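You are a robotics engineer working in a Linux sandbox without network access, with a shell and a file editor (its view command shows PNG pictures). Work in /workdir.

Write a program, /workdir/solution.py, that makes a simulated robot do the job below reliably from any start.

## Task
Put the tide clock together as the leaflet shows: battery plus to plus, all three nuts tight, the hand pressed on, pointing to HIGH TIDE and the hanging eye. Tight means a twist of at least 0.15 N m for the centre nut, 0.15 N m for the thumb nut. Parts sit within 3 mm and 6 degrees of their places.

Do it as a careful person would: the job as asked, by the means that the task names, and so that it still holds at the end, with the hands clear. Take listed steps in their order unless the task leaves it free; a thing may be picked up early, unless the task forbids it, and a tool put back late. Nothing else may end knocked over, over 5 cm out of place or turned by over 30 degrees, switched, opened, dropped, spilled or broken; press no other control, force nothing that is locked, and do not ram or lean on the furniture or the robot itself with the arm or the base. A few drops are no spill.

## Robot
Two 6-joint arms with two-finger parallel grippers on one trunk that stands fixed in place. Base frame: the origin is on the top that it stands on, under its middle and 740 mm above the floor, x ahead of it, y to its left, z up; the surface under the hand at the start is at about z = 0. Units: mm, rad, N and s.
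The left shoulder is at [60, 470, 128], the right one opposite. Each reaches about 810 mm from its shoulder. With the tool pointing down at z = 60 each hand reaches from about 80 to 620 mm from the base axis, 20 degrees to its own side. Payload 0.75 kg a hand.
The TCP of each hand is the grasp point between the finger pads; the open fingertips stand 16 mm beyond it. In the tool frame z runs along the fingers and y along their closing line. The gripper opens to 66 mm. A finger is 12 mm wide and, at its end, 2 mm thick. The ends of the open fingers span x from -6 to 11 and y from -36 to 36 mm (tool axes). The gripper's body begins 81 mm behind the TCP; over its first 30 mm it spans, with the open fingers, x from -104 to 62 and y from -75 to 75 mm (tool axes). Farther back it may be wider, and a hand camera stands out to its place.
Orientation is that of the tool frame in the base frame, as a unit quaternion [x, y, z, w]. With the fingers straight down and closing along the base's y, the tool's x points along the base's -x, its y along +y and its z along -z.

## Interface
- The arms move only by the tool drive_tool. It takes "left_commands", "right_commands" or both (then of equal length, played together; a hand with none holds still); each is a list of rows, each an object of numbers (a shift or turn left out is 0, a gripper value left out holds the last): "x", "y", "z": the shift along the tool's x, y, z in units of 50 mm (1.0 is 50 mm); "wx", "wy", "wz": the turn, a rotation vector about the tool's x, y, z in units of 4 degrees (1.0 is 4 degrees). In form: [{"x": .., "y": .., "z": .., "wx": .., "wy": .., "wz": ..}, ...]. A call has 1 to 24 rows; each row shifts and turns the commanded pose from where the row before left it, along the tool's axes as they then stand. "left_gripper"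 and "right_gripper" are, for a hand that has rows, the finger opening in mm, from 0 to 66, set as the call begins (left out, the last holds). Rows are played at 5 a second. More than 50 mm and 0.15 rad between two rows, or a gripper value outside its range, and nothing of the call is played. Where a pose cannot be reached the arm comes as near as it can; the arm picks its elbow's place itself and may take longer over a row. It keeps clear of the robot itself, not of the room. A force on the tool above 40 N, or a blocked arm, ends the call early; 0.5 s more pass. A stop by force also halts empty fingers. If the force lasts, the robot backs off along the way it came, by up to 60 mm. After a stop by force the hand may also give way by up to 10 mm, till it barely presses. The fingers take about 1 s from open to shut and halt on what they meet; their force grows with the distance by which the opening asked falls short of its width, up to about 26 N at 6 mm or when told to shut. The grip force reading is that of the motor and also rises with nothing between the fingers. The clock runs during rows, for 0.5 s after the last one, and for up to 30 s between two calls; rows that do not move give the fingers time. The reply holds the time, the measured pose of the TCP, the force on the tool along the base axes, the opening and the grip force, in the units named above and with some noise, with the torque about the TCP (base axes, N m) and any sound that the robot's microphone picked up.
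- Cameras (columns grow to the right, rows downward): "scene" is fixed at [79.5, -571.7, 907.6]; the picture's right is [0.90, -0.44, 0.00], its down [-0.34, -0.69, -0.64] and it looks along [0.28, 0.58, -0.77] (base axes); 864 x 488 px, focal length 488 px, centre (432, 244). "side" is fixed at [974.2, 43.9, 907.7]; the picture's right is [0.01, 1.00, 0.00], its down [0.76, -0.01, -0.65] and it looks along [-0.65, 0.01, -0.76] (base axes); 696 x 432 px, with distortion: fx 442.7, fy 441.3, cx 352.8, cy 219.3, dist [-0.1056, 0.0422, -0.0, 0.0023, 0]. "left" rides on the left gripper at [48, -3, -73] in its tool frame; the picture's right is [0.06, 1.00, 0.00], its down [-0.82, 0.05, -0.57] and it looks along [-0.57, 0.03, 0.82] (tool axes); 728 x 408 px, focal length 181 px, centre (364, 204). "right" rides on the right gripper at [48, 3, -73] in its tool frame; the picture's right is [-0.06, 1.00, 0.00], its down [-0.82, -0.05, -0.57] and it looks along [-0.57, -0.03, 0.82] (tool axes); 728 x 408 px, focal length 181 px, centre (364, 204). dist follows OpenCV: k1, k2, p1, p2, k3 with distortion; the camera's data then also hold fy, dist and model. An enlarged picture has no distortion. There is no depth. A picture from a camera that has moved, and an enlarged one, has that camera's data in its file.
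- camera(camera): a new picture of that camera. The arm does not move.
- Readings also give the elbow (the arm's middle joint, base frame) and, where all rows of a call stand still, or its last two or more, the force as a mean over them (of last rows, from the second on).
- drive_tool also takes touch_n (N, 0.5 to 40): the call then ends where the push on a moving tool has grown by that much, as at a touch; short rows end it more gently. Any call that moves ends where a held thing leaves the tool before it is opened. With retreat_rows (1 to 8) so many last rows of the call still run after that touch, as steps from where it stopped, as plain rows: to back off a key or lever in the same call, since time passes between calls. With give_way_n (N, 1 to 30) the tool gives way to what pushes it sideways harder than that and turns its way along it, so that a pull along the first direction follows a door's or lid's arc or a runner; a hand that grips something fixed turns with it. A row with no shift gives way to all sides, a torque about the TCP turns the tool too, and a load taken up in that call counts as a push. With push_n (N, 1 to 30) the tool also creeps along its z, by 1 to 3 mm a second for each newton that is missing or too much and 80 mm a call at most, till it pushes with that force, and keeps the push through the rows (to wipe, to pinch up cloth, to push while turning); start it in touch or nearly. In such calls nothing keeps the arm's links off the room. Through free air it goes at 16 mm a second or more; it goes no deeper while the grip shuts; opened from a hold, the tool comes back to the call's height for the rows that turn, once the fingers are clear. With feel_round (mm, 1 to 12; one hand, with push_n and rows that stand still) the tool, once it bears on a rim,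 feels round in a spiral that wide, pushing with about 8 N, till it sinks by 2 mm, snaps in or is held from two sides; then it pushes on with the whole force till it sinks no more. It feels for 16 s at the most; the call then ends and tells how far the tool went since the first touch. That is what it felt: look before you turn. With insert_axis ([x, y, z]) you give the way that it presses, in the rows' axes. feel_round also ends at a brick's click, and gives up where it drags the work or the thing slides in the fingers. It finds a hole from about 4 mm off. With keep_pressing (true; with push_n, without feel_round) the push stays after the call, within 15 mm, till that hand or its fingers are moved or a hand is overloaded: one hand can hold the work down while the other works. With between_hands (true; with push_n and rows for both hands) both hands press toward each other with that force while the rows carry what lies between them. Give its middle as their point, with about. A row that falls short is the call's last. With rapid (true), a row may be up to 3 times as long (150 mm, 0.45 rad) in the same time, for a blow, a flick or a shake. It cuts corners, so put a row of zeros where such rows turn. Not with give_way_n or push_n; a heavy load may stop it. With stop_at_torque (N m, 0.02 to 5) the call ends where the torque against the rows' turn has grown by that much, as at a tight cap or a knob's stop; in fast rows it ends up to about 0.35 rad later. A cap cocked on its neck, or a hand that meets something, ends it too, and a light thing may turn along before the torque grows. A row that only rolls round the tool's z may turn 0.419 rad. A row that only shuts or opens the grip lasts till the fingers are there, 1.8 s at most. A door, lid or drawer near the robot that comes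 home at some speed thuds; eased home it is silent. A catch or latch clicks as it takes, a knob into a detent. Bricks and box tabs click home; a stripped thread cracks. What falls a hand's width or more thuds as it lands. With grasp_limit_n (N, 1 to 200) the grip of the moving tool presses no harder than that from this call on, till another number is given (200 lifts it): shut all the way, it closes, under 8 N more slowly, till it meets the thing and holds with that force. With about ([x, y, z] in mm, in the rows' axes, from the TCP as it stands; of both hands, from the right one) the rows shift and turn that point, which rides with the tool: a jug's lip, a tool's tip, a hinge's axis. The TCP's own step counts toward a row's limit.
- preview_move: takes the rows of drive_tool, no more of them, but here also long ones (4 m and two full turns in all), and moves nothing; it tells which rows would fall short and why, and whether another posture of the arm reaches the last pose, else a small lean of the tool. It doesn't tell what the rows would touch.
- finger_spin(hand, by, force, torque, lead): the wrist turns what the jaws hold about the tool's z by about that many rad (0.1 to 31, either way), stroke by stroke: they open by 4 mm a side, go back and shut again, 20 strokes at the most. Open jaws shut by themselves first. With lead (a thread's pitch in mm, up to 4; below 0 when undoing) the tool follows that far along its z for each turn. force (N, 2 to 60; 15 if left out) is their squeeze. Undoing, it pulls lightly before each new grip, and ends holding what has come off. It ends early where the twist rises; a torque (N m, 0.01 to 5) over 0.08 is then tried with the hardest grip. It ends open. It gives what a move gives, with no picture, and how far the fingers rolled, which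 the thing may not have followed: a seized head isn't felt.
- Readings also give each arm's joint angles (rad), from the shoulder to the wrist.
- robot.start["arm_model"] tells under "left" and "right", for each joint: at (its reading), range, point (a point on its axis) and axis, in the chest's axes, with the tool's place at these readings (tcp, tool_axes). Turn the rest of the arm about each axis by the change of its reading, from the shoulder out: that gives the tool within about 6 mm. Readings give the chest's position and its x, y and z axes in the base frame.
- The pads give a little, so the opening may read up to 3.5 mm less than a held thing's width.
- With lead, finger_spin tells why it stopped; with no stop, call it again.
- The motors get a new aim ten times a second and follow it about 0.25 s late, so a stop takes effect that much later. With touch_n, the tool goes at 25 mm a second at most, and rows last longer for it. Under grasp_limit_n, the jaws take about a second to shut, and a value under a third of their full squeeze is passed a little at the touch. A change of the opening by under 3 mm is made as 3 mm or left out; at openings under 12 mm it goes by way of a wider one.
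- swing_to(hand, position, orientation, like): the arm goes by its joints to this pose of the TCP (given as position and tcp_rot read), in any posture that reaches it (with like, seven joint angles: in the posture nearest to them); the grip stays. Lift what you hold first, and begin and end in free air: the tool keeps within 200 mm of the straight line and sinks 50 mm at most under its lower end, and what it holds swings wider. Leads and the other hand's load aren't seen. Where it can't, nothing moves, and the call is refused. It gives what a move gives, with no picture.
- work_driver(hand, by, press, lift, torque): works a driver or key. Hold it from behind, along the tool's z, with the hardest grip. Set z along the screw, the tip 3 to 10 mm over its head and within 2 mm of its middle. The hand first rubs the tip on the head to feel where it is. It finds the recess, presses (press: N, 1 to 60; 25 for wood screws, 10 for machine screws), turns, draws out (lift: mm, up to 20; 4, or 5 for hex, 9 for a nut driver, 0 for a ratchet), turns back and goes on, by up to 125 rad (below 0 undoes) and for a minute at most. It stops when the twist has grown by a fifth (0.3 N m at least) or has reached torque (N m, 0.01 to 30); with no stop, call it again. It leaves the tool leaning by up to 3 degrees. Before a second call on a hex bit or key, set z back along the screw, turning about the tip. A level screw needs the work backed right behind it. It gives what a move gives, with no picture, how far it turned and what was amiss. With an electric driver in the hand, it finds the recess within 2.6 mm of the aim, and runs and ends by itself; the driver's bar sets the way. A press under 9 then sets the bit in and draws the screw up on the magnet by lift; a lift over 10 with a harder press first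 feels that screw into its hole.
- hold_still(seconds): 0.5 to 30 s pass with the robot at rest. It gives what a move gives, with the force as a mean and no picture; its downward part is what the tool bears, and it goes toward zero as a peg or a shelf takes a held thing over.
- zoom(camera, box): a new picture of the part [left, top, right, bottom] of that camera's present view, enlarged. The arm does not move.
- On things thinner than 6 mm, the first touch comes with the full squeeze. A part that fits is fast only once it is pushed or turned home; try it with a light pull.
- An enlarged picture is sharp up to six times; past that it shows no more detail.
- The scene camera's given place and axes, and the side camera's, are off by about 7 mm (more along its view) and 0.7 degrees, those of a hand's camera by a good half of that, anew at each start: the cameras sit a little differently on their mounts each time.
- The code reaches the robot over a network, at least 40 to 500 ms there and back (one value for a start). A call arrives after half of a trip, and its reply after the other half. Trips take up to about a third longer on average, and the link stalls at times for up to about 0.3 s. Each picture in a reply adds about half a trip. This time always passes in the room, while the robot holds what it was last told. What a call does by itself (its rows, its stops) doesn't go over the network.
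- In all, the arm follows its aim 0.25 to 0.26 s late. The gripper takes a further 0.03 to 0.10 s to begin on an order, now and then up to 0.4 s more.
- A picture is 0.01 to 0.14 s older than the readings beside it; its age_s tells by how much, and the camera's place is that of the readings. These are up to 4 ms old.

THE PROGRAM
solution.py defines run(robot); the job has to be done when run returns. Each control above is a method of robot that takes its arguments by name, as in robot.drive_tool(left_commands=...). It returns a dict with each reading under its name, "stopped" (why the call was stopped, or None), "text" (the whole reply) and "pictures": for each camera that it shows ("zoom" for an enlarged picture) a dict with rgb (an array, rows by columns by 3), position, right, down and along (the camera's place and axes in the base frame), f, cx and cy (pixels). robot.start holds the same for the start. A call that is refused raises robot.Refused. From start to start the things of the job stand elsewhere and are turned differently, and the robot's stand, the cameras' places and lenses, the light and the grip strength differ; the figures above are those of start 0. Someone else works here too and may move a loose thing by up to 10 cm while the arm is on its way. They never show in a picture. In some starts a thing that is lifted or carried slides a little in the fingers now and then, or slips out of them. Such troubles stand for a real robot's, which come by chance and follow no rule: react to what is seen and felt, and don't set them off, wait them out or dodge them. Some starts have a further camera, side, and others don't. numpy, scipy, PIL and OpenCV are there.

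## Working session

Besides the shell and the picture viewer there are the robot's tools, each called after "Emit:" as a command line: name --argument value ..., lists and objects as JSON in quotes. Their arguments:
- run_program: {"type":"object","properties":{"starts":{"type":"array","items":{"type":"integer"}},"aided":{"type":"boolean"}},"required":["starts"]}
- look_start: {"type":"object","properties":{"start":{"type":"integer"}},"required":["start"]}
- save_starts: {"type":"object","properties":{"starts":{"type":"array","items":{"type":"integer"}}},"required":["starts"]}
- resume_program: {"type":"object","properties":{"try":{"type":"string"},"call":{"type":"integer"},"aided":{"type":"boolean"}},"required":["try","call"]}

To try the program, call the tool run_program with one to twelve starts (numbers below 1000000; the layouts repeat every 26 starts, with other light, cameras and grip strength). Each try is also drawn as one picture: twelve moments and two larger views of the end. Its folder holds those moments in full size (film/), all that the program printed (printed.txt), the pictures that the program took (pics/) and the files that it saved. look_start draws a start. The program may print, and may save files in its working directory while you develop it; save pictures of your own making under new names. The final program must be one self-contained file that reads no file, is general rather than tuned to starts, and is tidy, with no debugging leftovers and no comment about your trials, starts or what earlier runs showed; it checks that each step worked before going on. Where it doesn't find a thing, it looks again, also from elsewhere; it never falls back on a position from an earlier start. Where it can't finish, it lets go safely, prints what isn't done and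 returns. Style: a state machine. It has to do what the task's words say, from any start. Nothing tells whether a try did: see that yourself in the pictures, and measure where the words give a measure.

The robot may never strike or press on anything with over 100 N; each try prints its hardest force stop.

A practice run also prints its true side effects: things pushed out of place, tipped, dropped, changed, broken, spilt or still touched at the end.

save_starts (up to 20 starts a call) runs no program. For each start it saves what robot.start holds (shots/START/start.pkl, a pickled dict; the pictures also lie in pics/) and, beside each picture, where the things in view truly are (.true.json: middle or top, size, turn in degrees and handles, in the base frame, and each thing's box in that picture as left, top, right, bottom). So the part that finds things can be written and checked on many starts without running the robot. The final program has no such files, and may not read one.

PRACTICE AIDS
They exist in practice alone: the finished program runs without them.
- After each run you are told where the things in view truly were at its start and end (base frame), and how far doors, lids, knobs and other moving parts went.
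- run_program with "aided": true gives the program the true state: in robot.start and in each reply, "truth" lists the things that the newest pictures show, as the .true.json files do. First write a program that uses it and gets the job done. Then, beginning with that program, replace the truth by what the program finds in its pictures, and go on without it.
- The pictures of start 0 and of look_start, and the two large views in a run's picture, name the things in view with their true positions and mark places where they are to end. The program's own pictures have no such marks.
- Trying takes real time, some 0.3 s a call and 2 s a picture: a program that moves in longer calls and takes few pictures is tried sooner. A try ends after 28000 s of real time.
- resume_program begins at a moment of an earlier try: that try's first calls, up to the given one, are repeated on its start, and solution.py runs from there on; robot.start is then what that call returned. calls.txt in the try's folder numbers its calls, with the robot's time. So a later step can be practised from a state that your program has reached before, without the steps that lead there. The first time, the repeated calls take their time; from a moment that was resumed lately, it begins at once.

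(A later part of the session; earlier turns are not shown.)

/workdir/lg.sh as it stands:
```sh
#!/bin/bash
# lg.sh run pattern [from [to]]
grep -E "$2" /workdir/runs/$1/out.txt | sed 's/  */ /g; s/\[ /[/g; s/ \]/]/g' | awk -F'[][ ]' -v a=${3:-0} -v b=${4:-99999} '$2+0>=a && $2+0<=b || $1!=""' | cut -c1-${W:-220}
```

```bash
cd /workdir; for s in 202 211; do echo "=== $s"; n=$(grep "X DROP rim\|left the tool'" runs/048_start$s/out.txt | grep -B1 -m1 "DROP rim" | head -1 | sed 's/\[//' | awk '{print $1}'); W=175 ./lg.sh 048_start$s 'inspect|plan |TROUBLE|X DROP|stands|load' $n 9999 | tail -48; done
```

```text
=== 202
[552 1356] TROUBLE the right arm was stopped: stopped in row 7 (right hand): the held thing left the tool; the commanded pose is now the measured one
[563 1372] inspect back [342.61 119.9 0.3 -2.71 0.] marks [0.84] [[344, 108, 35, -94]]
[568 1388] inspect rim [389.09 -127.23 8.26 149.27 0.] marks [0.9] [[377, -140, 27, -122]]
[568 1388] plan rim direct 2.95 right lean 20 19.5 [342.61 119.9 18.3 177.29 0.]
[576 1408] load rim 0.84 change [0.95 2.62 -1.28 1.14 0.4 2.48] vs plan [-0.05 -0.08 -0.47 0.04 0.55 -3.26] w 3.6
[577 1412] X DROP rim CARRY 9 13 at [-0.23 -5.46 101.49 179.79 0.08]
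[579 1415] TROUBLE the right arm was stopped: the held thing left the tool
[586 1428] inspect back [341.86 119.85 0.24 -2.69 0.] marks [0.67] [[343, 108, 35, -94]]
[590 1446] inspect rim [342.56 125.08 17.72 166.76 0.] marks [0.89] [[336, 114, 37, -105]] off [0.45 5.25 -0.53 0. 0. -10.55] [[343, 108, 35, -94]]
[590 1446] plan rim direct 0.34 left lean 0 19.5 [341.86 119.85 18.24 177.31 0.]
[599 1468] load rim 0.97 change [1.63 -0.62 -0.61 -0.8 0.24 -1.3] vs plan [-0.94 -0.17 -1.34 -0.9 0.08 1.18] w 3.6
[601 1472] load rim 0.94 change [0.02 0.03 -0.09 0.07 0.1 -0.08] vs plan [-0.93 -0.21 -1.27 -0.9 -0.03 1.27] w 3.6
[602 1472] TROUBLE the back isn't as it was
[607 1481] inspect back [341.4 120.42 -0.22 -2.58 0.] marks [0.67] [[343, 109, 35, -94]]
[609 1496] load rim 0.94 change [0.02 -0.08 -0.13 -0.1 0.01 -0.03] vs plan [-0.93 -0.22 -1.21 -0.99 0.03 1.3] w 3.6
[610 1496] TROUBLE the back isn't as it was
[615 1506] inspect back [341.51 120.43 -0.23 -2.4 0.] marks [0.64] [[343, 109, 35, -94]]
[617 1520] load rim 0.93 change [0.05 -0.03 -0.2 -0.01 -0.07 -0.03] vs plan [-0.95 -0.2 -0.97 -0.95 0.09 1.33] w 3.6
[618 1520] TROUBLE the back isn't as it was
=== 211
[526 1421] X DROP rim ALIGN 1 11 at [-0.97 -5.83 68.79 0.53 3.11]
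[528 1424] TROUBLE the right arm was stopped: the held thing left the tool
[538 1442] inspect back [335.49 137.19 0.25 -7.09 0.] marks [0.43] [[334, 136, 35, -97]]
[542 1467] inspect rim [334.13 133.82 40.25 173.62 0.] marks [0.9] [[325, 134, 59, -96]] off [-0.93 -3.51 22. 0. 0. 0.71] [[334, 136, 35, -97]]
[542 1467] plan rim direct 0.02 left lean 0 19.5 [335.49 137.19 18.25 172.91 0.]
[550 1512] load rim 0.91 change [-0.66 -0.19 -0.83 -0.57 0.22 0.59] vs plan [0.35 0.1 0.04 -0.67 0.14 -0.5] w 3.3
[552 1516] load rim 0.95 change [-0.07 -0.03 -0.05 -0.05 0.09 0.03] vs plan [0.36 0.1 0.01 -0.76 0.11 -0.53] w 3.3
[553 1516] stands None 0.74 333 [-0.49 -0.44 -0.] [[334, 136, 35, -97]]
[554 1520] X DROP rim ALIGN 3 11 at [5.18 12.55 101.06 179.13 2.06]
[556 1523] TROUBLE the left arm was stopped: the held thing left the tool
[562 1530] inspect back [335.24 137.09 -0.06 -7.32 0.] marks [0.64] [[334, 136, 35, -97]]
[566 1552] inspect rim [343.38 140.5 33.45 167.75 16.58] marks [0.89] [[339, 142, 52, -101]] off [7.64 4.42 15.51 -7.6 14.74 -4.9] [[334, 136, 35, -97]]
[566 1552] plan rim direct 0.29 left lean 0 19.5 [335.24 137.09 17.94 172.68 0.]
[574 1587] load rim 0.91 change [0.69 -0.99 -1.12 0.18 0.61 -1.5] vs plan [-0.83 0.02 -0.99 -0.74 -0.71 1.5] w 3.5
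[576 1591] load rim 0.93 change [0.08 -0.04 -0.1 -0.05 0.08 -0.1] vs plan [-0.81 -0.07 -0.97 -0.84 -0.74 1.6] w 3.5
[577 1591] stands None 0.78 276 [0.03 0.23 -0.] [[334, 136, 35, -97]]
[578 1595] X DROP rim ALIGN 5 11 at [4.42 13.17 98.6 179.37 1.73]
[580 1598] TROUBLE the left arm was stopped: the held thing left the tool
[586 1605] inspect back [335.32 137.43 0.26 -7.39 0.] marks [0.56] [[334, 136, 35, -97]]
[590 1634] inspect rim [341.57 156.27 55.41 -6.3 16.42] marks [0.9] [[332, 151, 74, -97]]
[590 1634] plan rim direct 0.18 left lean 0 19.5 [335.32 137.43 18.26 -7.39 0.]
[599 1683] load rim 0.95 change [-2.21 2.13 -1.6 -0.85 -0.02 4.03] vs plan [-0.46 0.17 0.34 0.25 -0.49 -3.82] w 2.9
[600 1686] X DROP rim CARRY 2 7 at [-2.76 2.61 90.67 1.53 5.91]
[602 1689] TROUBLE the left arm was stopped: the held thing left the tool
[608 1697] inspect back [335.87 136.53 0.43 -7.98 0.] marks [0.61] [[334, 135, 35, -98]]
[612 1718] inspect rim [328.69 136.55 18.1 -2.22 0.] marks [0.91] [[319, 136, 37, -92]] off [-7.12 -0.97 -0.32 0. 0. 5.76] [[334, 135, 35, -98]]
[612 1718] plan rim direct 0.03 left lean 0 19.5 [335.87 136.53 18.43 -7.98 0.]
[620 1758] load rim 0.92 change [-0.22 0.53 -0.67 0.57 -0.12 -0.55] vs plan [-0.63 -0.04 0.82 -0.86 0.52 0.88] w 3.3
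[622 1761] load rim 0.95 change [-0.09 0.04 -0.07 -0.02 0.04 -0.08] vs plan [-0.62 -0.04 0.94 -0.82 0.54 0.96] w 3.3
[623 1761] TROUBLE the back isn't as it was
[628 1772] inspect back [335.8 136.85 -0.23 -7.98 0.] marks [0.62] [[334, 135, 35, -98]]
[630 1788] load rim 0.94 change [-0. 0.05 0.05 0.02 0. -0.03] vs plan [-0.63 -0.02 0.87 -0.84 0.55 0.99] w 3.3
[631 1788] TROUBLE the back isn't as it was
[636 1799] inspect back [336.07 136.73 -0.06 -8.02 0.] marks [0.66] [[334, 135, 35, -98]]
[638 1815] load rim 0.96 change [-0.03 0.02 -0.02 0.07 0.01 -0.] vs plan [-0.63 -0.05 0.85 -0.88 0.6 0.99] w 3.3
[639 1815] TROUBLE the back isn't as it was
[643 1827] TROUBLE the left hand met something
[652 1840] inspect movement [336.42 136.66 20.87 -8.05 8.82] marks [0.79] [[332, 136, 47, -98]] off [0.36 -0.02 2.93 -0.33 -8.81 -0.03] [[335, 135, 35, -98]]
[656 1853] inspect back [336.77 136.51 0.14 -8.17 0.] marks [0.76] [[335, 135, 35, -98]]
[660 1866] inspect movement [336.56 136.6 21.01 -8. 8.86] marks [0.8] [[332, 136, 47, -98]] off [-0.23 0.06 2.87 -0.35 -8.86 0.18] [[335, 135, 35, -98]]
[660 1866] plan movement direct 0.28 left lean 0 37.9 [336.77 136.51 18.14 -8.17 0.]
[668 1890] load movement 0.83 change [-0.03 0.37 0.23 0.98 0.52 -0.15] vs plan [-0.95 -0.13 -1.34 -1.11 0.65 0.33] w 21.8
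[670 1894] load movement 0.83 change [0.02 0. -0.02 -0.07 -0.04 -0.09] vs plan [-0.94 -0.07 -1.33 -1.04 0.61 0.42] w 21.8
[671 1894] stands None 0.68 40 [0.03 0.02 -0.] [[335, 135, 35, -98]]
[674 1906] TROUBLE the left hand met something
[679 1915] inspect back [336.94 136.41 0.11 -8.29 0.] marks [0.68] [[335, 135, 35, -98]]
[681 1934] TROUBLE the movement isn't to be seen in the fingers
```

```bash
cd /workdir; ls; wc -l src/*.py; cat src/h_job.py
```

```text
dev
lg.sh
lx.sh
mk.sh
pics
runs
shots
solution.py
src
start0
tmp
   156 src/a_geometry.py
   283 src/b_vision.py
   181 src/c_shapes.py
   209 src/d_parts.py
   221 src/d_search.py
   383 src/e_arm.py
    66 src/f_calib.py
   272 src/g_bench.py
   579 src/h_job.py
  2350 total


# ---------------------------------------------------------------- planning

RIGHTING_LEANS = [(-33, 68), (-33, 47), (47, -33), (-20, 47), (0, 0), (20, 20), (-20, -20)]
PAD_MIDDLE = 3.4


class Plan:
    """Who takes a part and how, where it is to be put, and on which seat of the back, if on any."""

    def __init__(self, cost, arm=None, grasp=None, opening=None, place=None):
        self.cost, self.arm, self.grasp, self.opening, self.place = cost, arm, grasp, opening, place
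        self.seat = None


def strain(arm, T, opening, part, headroom=HOVER):
    """How awkward a tool pose is: infinite where it is out of reach or collides."""
    q, top = arm.joints_for(T), arm.joints_for(above(T, headroom + 3))
    if q is None or top is None:
        return np.inf
    room = min(arm.clearance(above(T, height), opening, [part]) for height in (0, 25))
    if room < 0.3:
        return np.inf
    room_over = arm.clearance(above(T, headroom), opening, [part])
    return (3 * ramp(q[2], 1.0, 0.4) + 2 * ramp(q[4], 0.5, 0.1) + abs(q[3]) + 0.1 * abs(q[5])
            + ramp(abs(q[5]), 2.4, 3) + 1.5 * ramp(room, 2.5, 0) + 2 * ramp(room_over, 15, 0))


def best_plan(arms, grasps, part, T, places, gaps=(16, 9)):
    """The easiest way to bring a part from pose T, or from the hand, to one of the places.

    The fingers open wider than the part by one of the gaps, the first if there is room.
    """
    best, known = Plan(np.inf), {}

    def strain_at(arm, tool, opening):
        key = (arm.side, *tool.round(2).ravel())
        if key not in known:
            known[key] = strain(arm, tool, opening, part, HOVER + part.entry)
        return known[key]

    for grasp, arm, gap in product(sorted(grasps, key=lambda grasp: grasp.cost), arms, gaps):
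        cost, opening = grasp.cost + gaps.index(gap) ** 2, min(grasp.width + gap, OPEN)
        if cost < best.cost and T is not None:
            cost += strain(arm, T @ grasp.T, opening, part)
            cost += sum(2 * ramp(norm(between(failed, T @ grasp.T) / np.repeat([25, 0.4], 3)), 1, 0)
                        for failed in part.failed_grasps)
        if cost < best.cost:
            costs = [cost + strain_at(arm, place @ grasp.T, grasp.width + 8) for place in places]
            if min(costs) < best.cost:
                best = Plan(min(costs), arm, grasp, opening, places[np.argmin(costs)])
    return best


def mounting_plan(bench, part, T):
    """Nuts are turned by the wrist, so they have to be held square, and by the nearer arm."""
    places = [bench.back.T @ seat for seat in part.seats]
    arms = [bench.arm_for(places[0][:3, 3])] if part.is_nut else bench.arms
    grasps = [grasp for grasp in part.grasps if grasp.width == part.width and not (part.is_nut and grasp.lean)]
    plan = best_plan(arms, grasps, part, T, places)
    plan.seat = inv(bench.back.T) @ plan.place if plan.arm else None
    return plan


def handy_spots(bench, part, start, count):
    """Free spots within easy reach of the arms that have to handle the part."""
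    spots = bench.free_spots(part.extent + 14)
    ends = (start, apply(bench.back.T @ part.seats[0], part.face))
    shoulders = [SHOULDER[bench.arm_for(end).side] for end in ends]
    stretch = np.max([np.abs(norm((spots - shoulder)[:, :2], axis=1) - 350) for shoulder in shoulders], axis=0)
    rank = np.maximum(stretch, 90) + 0.05 * norm(spots - start, axis=1) + 60 * ramp(norm(spots, axis=1), 190, 90)
    for _ in range(min(count, len(spots))):
        spot = spots[rank.argmin()]
        rank[norm(spots - spot, axis=1) < 30] += 1000
        yield spot


def relay_plan(bench, arms, grasps, part):
    """A way to lay the part on a free spot from which it is easily mounted."""
    best = Plan(np.inf)
    for spot in handy_spots(bench, part, arms[0].tool[:3, 3] if part.T is None else part.spot, 8):
        places = [part.lying(spot, yaw) for yaw in angles(8)]
        costs = np.array([mounting_plan(bench, part, T).cost for T in places[:1 if part.is_nut else 8]])
        if costs.min() < best.cost:
            easy = [T for T, cost in zip(places, np.resize(costs, 8)) if cost < costs.min() + 0.5]
            plan = best_plan(arms, grasps, part, part.T, easy)
            plan.cost += costs.min()
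            best = min(best, plan, key=lambda plan: plan.cost)
    return best


def headway(tool, ground):
    """How much a tool has to be raised for its fingertips to clear the ground."""
    return max(ground + 1.5 - apply(tool, grid([-6, 9], [0], [16]))[:, 2].min(), 0)


def grasp_by(hold, part, start, way, lean, jog=np.eye(4)):
    """The grasp by a hold, with the hand leaning and jogged so; its cost is infinite if it is of no use."""
    (point, axis, width), T = hold, start @ spin(Z, np.arctan2(start[2, 1], start[2, 0]) * part.is_nut)
    x, y, slope = way * T[:3, :3] @ axis
    tool = pointing_down(apply(T, point), np.arctan2(x, -y), lean) @ jog @ shift(-PAD_MIDDLE, 0, -14)
    grasp = Grasp(inv(start) @ above(tool, headway(tool, max(part.lowest(T), 0))), width)
    points = apply(inv(grasp.T), part.shape.points)
    pinched = points[(abs(points[:, 0] - PAD_MIDDLE) < 6) & (points[:, 2] < 15), 1]
    fits = finger_shape(width + 2).distance(points).min() > 0 and np.ptp(np.r_[pinched, 0]) > width - 2.5
    grasp.cost = abs(slope) * width / 2 if fits and abs(slope) < 0.3 else np.inf
    return grasp


def tipping_plan(bench, part, start, spots, yaws):
    """A fallen part is taken with the hand leaning one way, and put down with it leaning the other."""
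    best = Plan(np.inf)
    for (before, after), hold, way in product(np.radians(RIGHTING_LEANS), part.holds, (1, -1)):
        grasp = grasp_by(hold, part, start, way, before)
        turned = pose(pointing_down(0 * Z, 0, after) @ inv(grasp.T))
        grasp.cost += 10 * tilt_of(turned)
        if grasp.cost < best.cost and tilt_of(turned) < tilt_of(start) + 0.1:
            lift = headway(part.lying(0 * Z, 0, turned) @ grasp.T, 0)
            places = [part.lying(spot + lift * Z, yaw, turned) for spot in spots for yaw in yaws]
            best = min(best, best_plan(bench.arms, [grasp], part, start, places), key=lambda plan: plan.cost)
    return best


def righting_plan(bench, part):
    """Where one move can't right a part, it is laid in the open, turned so that the next one can."""
    spots, yaws = list(handy_spots(bench, part, part.spot, 3)), angles(8)
    plan = tipping_plan(bench, part, part.T, spots, yaws)
    if plan.arm is None or not part.fallen(plan.place):
        return plan
    firsts = [plan] + [tipping_plan(bench, part, part.T, spots, [yaw]) for yaw in yaws]
    return min((first for first in firsts if first.arm),
               key=lambda first: first.cost + tipping_plan(bench, part, first.place, spots, yaws).cost)


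def by_edge(way, angle=0.0, depth=9.0, over=0.0):
    """The grasp of the overturned dial's edge, one finger above it and one under it, at an angle to it."""
    astride = DOWN @ pointing_down((-49, 0, -1.6), 0, np.pi / 2 - angle) @ shift(-over)
    grasp = Grasp(astride @ spin(Z, way * np.pi / 2) @ shift(-PAD_MIDDLE, 0, depth - 16), 3.2)
    grasp.cost = 4 * angle - depth / 2 + 6
    return grasp


def scooping_plan(bench, dial):
    """An overturned dial looks the same all round: the plan's place is its pose, turned to suit the grasp."""
    grasps = [by_edge(way, angle * DEG, depth, 7.5)
              for way, angle, depth in product((1, -1), (20, 30, 40, 50), (12, 9.5, 7, 5.5))]
    poses = [dial.T @ spin(Z, yaw) for yaw in angles(24)]
    return min((best_plan(bench.arms, grasps, dial, T, [T], [19]) for T in poses), key=lambda plan: plan.cost)


def freeing_plan(bench, part, rng):
    """A part that is hemmed in is taken any way it can be, and laid in the open as it is."""
    holds = [*part.holds, *((apply(g.T, (PAD_MIDDLE, 0, 14)), g.T[:3, 1], g.width) for g in part.grasps if not g.lean)]
    grasps = list(part.grasps)
    for odd in rng.triangular(-1, 0, 1, (1000, 5)):
        lean, ahead, deeper, cant, skew = odd * (60 * DEG, 4, 4, 20 * DEG, 12 * DEG)
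        jog = shift(ahead, 0, deeper + 2) @ spin(X, cant) @ spin(Z, skew)
        grasps.append(grasp_by(holds[rng.integers(len(holds))], part, part.T, rng.choice((1, -1)), lean, jog))
        grasps[-1].cost += 5 * odd @ odd
    spots, yaws = list(handy_spots(bench, part, part.spot, 3)), angles(8)

    def cost_from(T):
        return (tipping_plan(bench, part, T, spots, yaws) if part.fallen(T) else mounting_plan(bench, part, T)).cost

    places = sorted((part.lying(spot, yaw, pose(part.T)) for spot in spots for yaw in yaws), key=cost_from)
    return best_plan(bench.arms, grasps, part, part.T, places[:8], (16, 9, 5.5))


# ------------------------------------------------------- the state machine

NUT_OPENING, PUSH = 38, 31
EIGHTH, WRIST_END = np.pi / 4, 2.96
STROKE, NUT_AXLE = 7 * EIGHTH, shift(PAD_MIDDLE) @ DOWN
TIGHT, REQUIRED = 0.28, 0.15        # N m over a free nut's drag: the aim, and the least that counts
TWIST_RATE = 0.8                    # N m per rad, once a nut is on its seat
DIAL_LEAD = 0.8 * DEG               # tightening drags the dial back by about this much
NUDGES = [0 * Z, 0 * Z, *ring(0.9, 0, count=4)[[0, 2, 1, 3]]]


class State(Enum):
    SURVEY = auto()
    CALIBRATE = auto()
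    LOCATE_BACK = auto()
    CHOOSE = auto()
    LOCATE = auto()
    CHECK = auto()
    ACCEPT = auto()
    PLAN_PICK = auto()
    PICK = auto()
    TURN_OVER = auto()
    LAY_DOWN = auto()
    CARRY = auto()
    ALIGN = auto()
    INSERT = auto()
    PRESS = auto()
    TURN_DIAL = auto()
    SCREW = auto()
    TIGHTEN = auto()
    LOOSEN = auto()
    RECOVER = auto()
    FINISH = auto()
    END = auto()


PATIENCE = {State.SURVEY: 3, State.PICK: 16, State.RECOVER: 14, State.PRESS: 5, State.TIGHTEN: 8}


class Job:
    """Each state is a method that does one step, checks it, and names the next state."""

    def __init__(self, robot):
        self.bench, self.state, self.visits = Bench(robot), State.SURVEY, Counter()
        self.part = self.plan = self.arm = self.origin = None
        self.misses, self.wound, self.drags, self.heights = 0, -STROKE / 2, [0.04], []
        self.dial_in_doubt = False

    def step(self):
        self.visits[self.state, self.part] += 1
        if self.visits[self.state, self.part] > PATIENCE.get(self.state, 45):
            self.state = State.FINISH
        try:
            self.state = getattr(self, self.state.name.lower())()
        except Exception as trouble:
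            print(f"{self.state.name}: {trouble}")
            self.state = State.RECOVER

    # ---- finding out what is to be done

    def survey(self):
        bench = self.bench
        bench.leaflet.T = bench.back.T = None
        for arm in bench.arms:
            arm.set_errors(0 * ERROR_SIZES)
        bench.survey()
        bench.find_fixture(bench.leaflet, 0.5)
        bench.find_fixture(bench.back, 0.25)
        return State.CALIBRATE

    def calibrate(self):
        bench = self.bench
        bench.leaflet.T = bench.leaflet.T @ shift(-40)
        for arm, freedom in zip(bench.arms, (30, 0.001)):
            bench.calibrate(arm, freedom)
        bench.chart()
        return State.CHOOSE

    def locate_back(self):
        self.bench.locate(self.bench.back)
        return State.CARRY if self.arm and self.arm.held else State.CHOOSE

    def choose(self):
        self.part = next((part for part in self.bench.parts if not part.mounted), None)
        return State.LOCATE if self.part else State.FINISH

    def locate(self):
        self.bench.locate(self.part)
        return State.CHECK

    def check(self):
        """Judge by where the part is what it needs next."""
        bench, part = self.bench, self.part
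        aside, height, tilt, yaw = bench.offset(part, part.T)
        seated = aside < 3.5 and abs(height) < 2.2 and tilt < (9 if part.is_nut else 5) * DEG
        if part.is_nut and aside < 6 and abs(height) < part.thread + 2.5 and not (part.fast and seated):
            return State.SCREW
        if part.crown and aside < 2.5 and -2 < height < 8 and abs(yaw) < 4 * DEG and (height > 1.5 or not part.fast):
            return State.PRESS
        if part is bench.dial and seated and bench.centre_nut.fast and abs(yaw) > 4 * DEG:
            return State.LOOSEN
        if part is bench.dial and seated and not bench.centre_nut.fast and abs(yaw - DIAL_LEAD) > 2.2 * DEG:
            return State.TURN_DIAL
        if seated and (part.is_nut or abs(yaw) < 5.5 * DEG):
            return State.ACCEPT
        if part.seat is None:
            return State.PLAN_PICK
        part.seat = None        # it ought to be in place: a second look, before it is taken again
        return State.LOCATE_BACK

    def accept(self):
        bench, part = self.bench, self.part
        bench.set_mounted(part, True)
        if part in (bench.centre_nut, bench.hand):
            bench.unite(part)
        else:
            bench.doubt_movement(part)
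        return State.CHOOSE

    def plan_pick(self):
        bench, part = self.bench, self.part
        if part is bench.dial and part.fallen(part.T):
            self.plan = scooping_plan(bench, part)
            part.T = self.plan.place if self.plan.arm else part.T
        elif part.fallen(part.T):
            self.plan = righting_plan(bench, part)
        else:
            direct = mounting_plan(bench, part, part.T)
            relay = relay_plan(bench, bench.arms, part.grasps, part) if direct.cost > 3 else Plan(np.inf)
            self.plan = direct if direct.cost < relay.cost + 2 else relay
        if self.plan.arm is None:
            self.plan = freeing_plan(bench, part, np.random.default_rng(self.visits[self.state, part]))
        if self.plan.arm is None:
            raise Trouble(f"neither hand can get at the {part.name}")
        self.arm = self.plan.arm
        return State.PICK

    # ---- moving a part

    def pick(self):
        bench, part, arm, plan = self.bench, self.part, self.arm, self.plan
        arm.hover(part.T @ plan.grasp.T, HOVER)
        if not bench.glance(arm, part, spread(1.5, 0.5), (-3, 3)):
            return State.LOCATE
        part.failed_grasps.append(part.T @ plan.grasp.T)
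        arm.grip(plan.opening)
        arm.lower(part.T @ plan.grasp.T, (1.2, 1.2))
        arm.grip(0, rows=3)
        scooped = part is bench.dial and part.fallen(part.T)
        if abs(arm.opening - plan.grasp.width + 1) > (12 if scooped else 2.2):
            raise Trouble(f"the fingers missed the {part.name}")
        self.origin, self.misses = part.T, 0
        part.as_taken = part.in_hand = inv(arm.tool) @ part.T
        part.T, part.fast, arm.held = None, False, part
        arm.rise(HOVER + 10, rest=3)
        part.failed_grasps.pop()
        if plan.seat is None:
            return State.TURN_OVER if scooped else State.LAY_DOWN
        bench.watch_load(arm)
        return State.CARRY

    def turn_over(self):
        """Lifted by its edge, the dial swings into line with the fingers. It is put down aslant, face up."""
        dial, arm, grasp = self.part, self.arm, by_edge(-np.sign(self.plan.grasp.T[2, 1]))
        dial.in_hand = inv(grasp.T)
        arm.travel(shift(z=50) @ arm.tool)
        if not 1 < arm.opening < 5:
            raise Trouble("the fingers lost the dial")
        places = [dial.lying(spot, yaw, spin(Y, -30 * DEG))
                  for spot in handy_spots(self.bench, dial, arm.tool[:3, 3], 12) for yaw in angles(12)]
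        plan = best_plan([arm], [grasp], dial, None, places)
        if plan.arm is None:
            raise Trouble("there is no room to turn the dial over")
        self.plan = plan
        return State.LAY_DOWN

    def lay_down(self):
        goal = self.plan.place @ self.plan.grasp.T
        self.arm.hover(goal, HOVER + 10)
        with suppress(Trouble):
            self.arm.lower(above(goal, 10), (4, 3))
        self.arm.set_down()
        if self.misses:
            self.bench.doubt_movement(self.part)
        return State.CHOOSE

    def start_over(self):
        """Lay the held part down, so as to take it anew."""
        planned = self.plan.grasp
        self.plan = relay_plan(self.bench, [self.arm], [Grasp(inv(self.part.in_hand), planned.width)], self.part)
        if self.plan.arm is None:
            self.plan = Plan(0, self.arm, planned, place=self.origin)
        return State.LAY_DOWN

    def over_seat(self, height):
        """The tool's pose that holds the part so high over its seat; after a miss, a little aside."""
        aside = NUDGES[self.misses % len(NUDGES)]
        return shift(*aside + height * Z) @ self.bench.back.T @ self.plan.seat @ inv(self.part.in_hand)

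    def carry(self):
        bench, part, arm, plan = self.bench, self.part, self.arm, self.plan
        if part.is_nut:
            if tilt_of(DOWN @ part.in_hand) > 6 * DEG:
                return self.start_over()
            tool = arm.with_wrist_at(self.over_seat(0), -STROKE / 2, part.in_hand[:3, 3])
            plan.seat = upright(plan.seat[:3, 3], yaw_of(inv(bench.back.T) @ tool @ part.in_hand))
        arm.hover(self.over_seat(part.entry), HOVER)
        bench.watch_load(arm)
        bench.watch_back(arm)
        return State.ALIGN

    def align(self):
        """Bring the part to just over the place where it enters, and see that it is in line."""
        bench, part, arm = self.bench, self.part, self.arm
        for _ in range(3):
            arm.lower(self.over_seat(part.entry + 3.5), (0.6, 2), apply(part.in_hand, part.guides))
            bench.watch_load(arm)
            bench.watch_back(arm)
            goal = self.over_seat(part.entry + 3.5)
            aside, _ = arm.miss(goal, apply(part.in_hand, part.guides))
            if aside < 1 and abs(yaw_of(goal @ inv(arm.tool))) < 1.5 * DEG:
                break
        return State.INSERT

    def insert(self):
        bench, part, arm = self.bench, self.part, self.arm
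        part.seat = self.plan.seat
        arm.sink(self.over_seat(part.thread))
        if not arm.heard_snap:
            bench.watch_load(arm)
            _, height, _, yaw = bench.offset(part, arm.tool @ part.in_hand)
            if height > part.perch or part.crown and abs(yaw) > 3 * DEG:
                return self.try_again()
        if part.is_nut:
            return self.start_thread()
        if part.crown:
            arm.bear(PUSH)
            part.fast = arm.heard_snap
        arm.let_go()
        return State.LOCATE_BACK

    def try_again(self):
        self.misses += 1
        self.arm.rise(self.over_seat(self.part.entry + HOVER)[2, 3] - self.arm.tool[2, 3], rest=4)
        if self.misses % len(NUDGES) == 0:
            return self.start_over()
        stretched = self.arm is not self.bench.arm_for(self.bench.back.spot)
        return State.CARRY if self.part.crown or stretched and self.misses % 2 else State.LOCATE_BACK

    # ---- finishing a part in its place

    def touch(self, point, opening, ahead):
        """Set the fingertips down about a point. Returns the arm that did."""
        arm = self.bench.arm_for(point)
        T = arm.with_wrist_at(pointing_down(point) @ shift(-ahead, 0, -16), 0, ahead * X)
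        arm.hover(T, HOVER + 15)
        arm.grip(opening)
        arm.lower(above(T, 5), (1, 2))
        arm.sink(T)
        return arm

    def press(self):
        """Push a part home with the shut fingertips."""
        part = self.part
        arm = self.touch(part.T[:3, 3] + part.crown * Z, 0, PAD_MIDDLE)
        arm.bear(PUSH)
        part.fast = True
        arm.withdraw()
        return State.LOCATE_BACK

    def turn_dial(self):
        """Turn the loose dial with both fingertips on its face."""
        dial = self.part
        yaw = self.bench.offset(dial, dial.T)[3] - DIAL_LEAD
        arm = self.touch(dial.spot, OPEN, 0)
        arm.roll(np.clip(yaw + 0.01 * np.sign(yaw), -2.5, 2.5), step=0.05)
        arm.withdraw()
        dial.T = dial.T @ spin(Z, -yaw)
        return State.LOCATE_BACK

    # ---- nuts

    def start_thread(self):
        nut, arm = self.part, self.arm
        with suppress(Trouble):
            arm.twist(STROKE, nut.in_hand)
            arm.bear(6)
            self.bench.watch_load(arm)
        if self.bench.offset(nut, arm.tool @ nut.in_hand)[1] > nut.thread + 1.5:
            return self.try_again()
        self.drags, self.heights, self.dial_in_doubt = [0.04], [], nut is self.bench.centre_nut
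        self.note_flats()
        arm.let_go()
        return State.SCREW

    def note_flats(self):
        """Work out how far the wrist can wind back so that the fingers meet the nut's flats."""
        past_flats = EIGHTH / 2 * ramp(self.arm.opening / self.part.width, 0.945, 0.98)
        self.wound = (self.arm.aim[5] - past_flats + WRIST_END) % EIGHTH - WRIST_END

    def wind_back(self):
        self.note_flats()
        self.arm.roll(self.wound - self.arm.aim[5], NUT_OPENING)

    def nut_grip(self, ahead):
        """The tool's pose round the nut, with the wrist wound back."""
        T = pointing_down(self.part.T[:3, 3] + 5 * Z) @ shift(-ahead, 0, -16)
        return self.arm.with_wrist_at(T, self.wound, ahead * X)

    def sight_nut(self):
        """Look at the nut from over it. Returns its height above its seat."""
        bench, nut, arm = self.bench, self.part, self.arm
        if norm(arm.tool[:3, 3] - nut.spot) > 30:
            arm.hover(self.nut_grip(0), HOVER)
            arm.grip(NUT_OPENING)
        if not bench.glance(arm, nut, spread(2, 0.3), (-4, 0, 4)):
            raise Trouble(f"the {nut.name} isn't on its thread")
        return bench.offset(nut, nut.T)[1]

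    def bear_on_nut(self):
        """Grip the nut and lean on it, so that the back doesn't turn along."""
        self.arm.lower(self.nut_grip(PAD_MIDDLE), (0.9, 1))
        self.arm.grip(0)
        self.arm.bear(12)
        self.part.fast = False

    def leave_nut(self):
        """The centre nut may have dragged the dial round, so that is checked again."""
        self.heights, self.dial_in_doubt = [], False
        if self.part is self.bench.centre_nut:
            self.bench.set_mounted(self.bench.dial, False)
        self.arm.withdraw()
        return State.LOCATE_BACK

    def screw(self):
        """One stroke of the wrist, for as long as the nut is off its seat and goes down."""
        arm, heights = self.arm, self.heights
        heights.append(self.sight_nut())
        eighths = int(8 * (heights[-1] - 0.7) / self.part.pitch)
        if eighths < 1 or len(heights) > 2 and heights[-3] - heights[-1] < 0.5:
            return self.leave_nut() if self.dial_in_doubt else State.TIGHTEN
        if np.any(arm.miss(self.nut_grip(0)) > (1.8, 2)):
            arm.lower(self.nut_grip(0), (0.9, 1.2))
        arm.roll(EIGHTH * min(eighths, (WRIST_END - arm.aim[5]) // EIGHTH), 0)
        self.drags.append(arm.torque[2])
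        self.wind_back()
        return State.SCREW

    def tighten(self):
        """Twist in short steps till the torque is reached, or the jaws can't hold any more."""
        nut, arm = self.part, self.arm
        self.bear_on_nut()
        floor = (self.bench.back.T @ nut.seats[0])[2, 3] + 1.2
        twists, flats, spent = [0.0], arm.opening, False
        while max(twists) < TIGHT and not spent and arm.aim[5] < WRIST_END - 0.4:
            longest = min(0.1 + 0.06 * len(twists), 0.4)
            arm.twist(np.clip((TIGHT + 0.03 - twists[-1]) / TWIST_RATE, 0.08, longest), NUT_AXLE)
            twist = arm.torque[2] - np.median(self.drags)
            if twist > REQUIRED:
                arm.drive([arm.aim] * 3)
                twist = (twist + arm.torque[2] - np.median(self.drags)) / 2
            twists.append(twist)
            flats = min(flats, arm.opening)
            spent = (arm.opening > flats + 0.4 or apply(arm.tool, 16 * Z)[2] < floor
                     or sum(twist > REQUIRED for twist in twists) > 4)
        margin = max(0.05 - 0.025 * nut.failed_twists, 0)
        nut.fast = max(twists) >= (REQUIRED + margin if spent else TIGHT)
        nut.failed_twists += spent and not nut.fast
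        self.note_flats()
        return self.leave_nut()

    def loosen(self):
        """Undo the centre nut a little, so that the dial can be turned."""
        self.part, self.wound = self.bench.centre_nut, self.wound % EIGHTH
        self.sight_nut()
        self.bear_on_nut()
        self.arm.twist(-3 * EIGHTH, NUT_AXLE)
        self.note_flats()
        return self.leave_nut()

    # ---- when something went wrong, and the end

    def recover(self):
        bench, part, arm = self.bench, self.part, self.arm
        if part is None:
            return State.SURVEY
        if arm and arm.held and arm.opening > max(self.plan.grasp.width - 5, 1):
            self.misses += 1
            arm.rise(np.clip(150 - arm.tool[2, 3], 10, HOVER))
            return State.LOCATE_BACK if self.plan.seat is not None and self.misses % 3 else self.start_over()
        if arm and arm.held:
            part.T, arm.held = part.lying(apply(arm.tool @ part.in_hand, part.face) * [1, 1, 0], 0), None
        for arm in bench.arms:
            arm.withdraw()
        return State.LOCATE_BACK

    def finish(self):
        for arm in self.bench.arms:
            for action in (arm.set_down, arm.withdraw, arm.park):
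                with suppress(Exception):
                    action()
        undone = [part.name for part in self.bench.parts if not part.mounted]
        print(f"Not done: {', '.join(undone)}." if undone else "The tide clock is put together.")
        return State.END


def run(robot):
    job = Job(robot)
    while job.state is not State.END:
        job.step()
```

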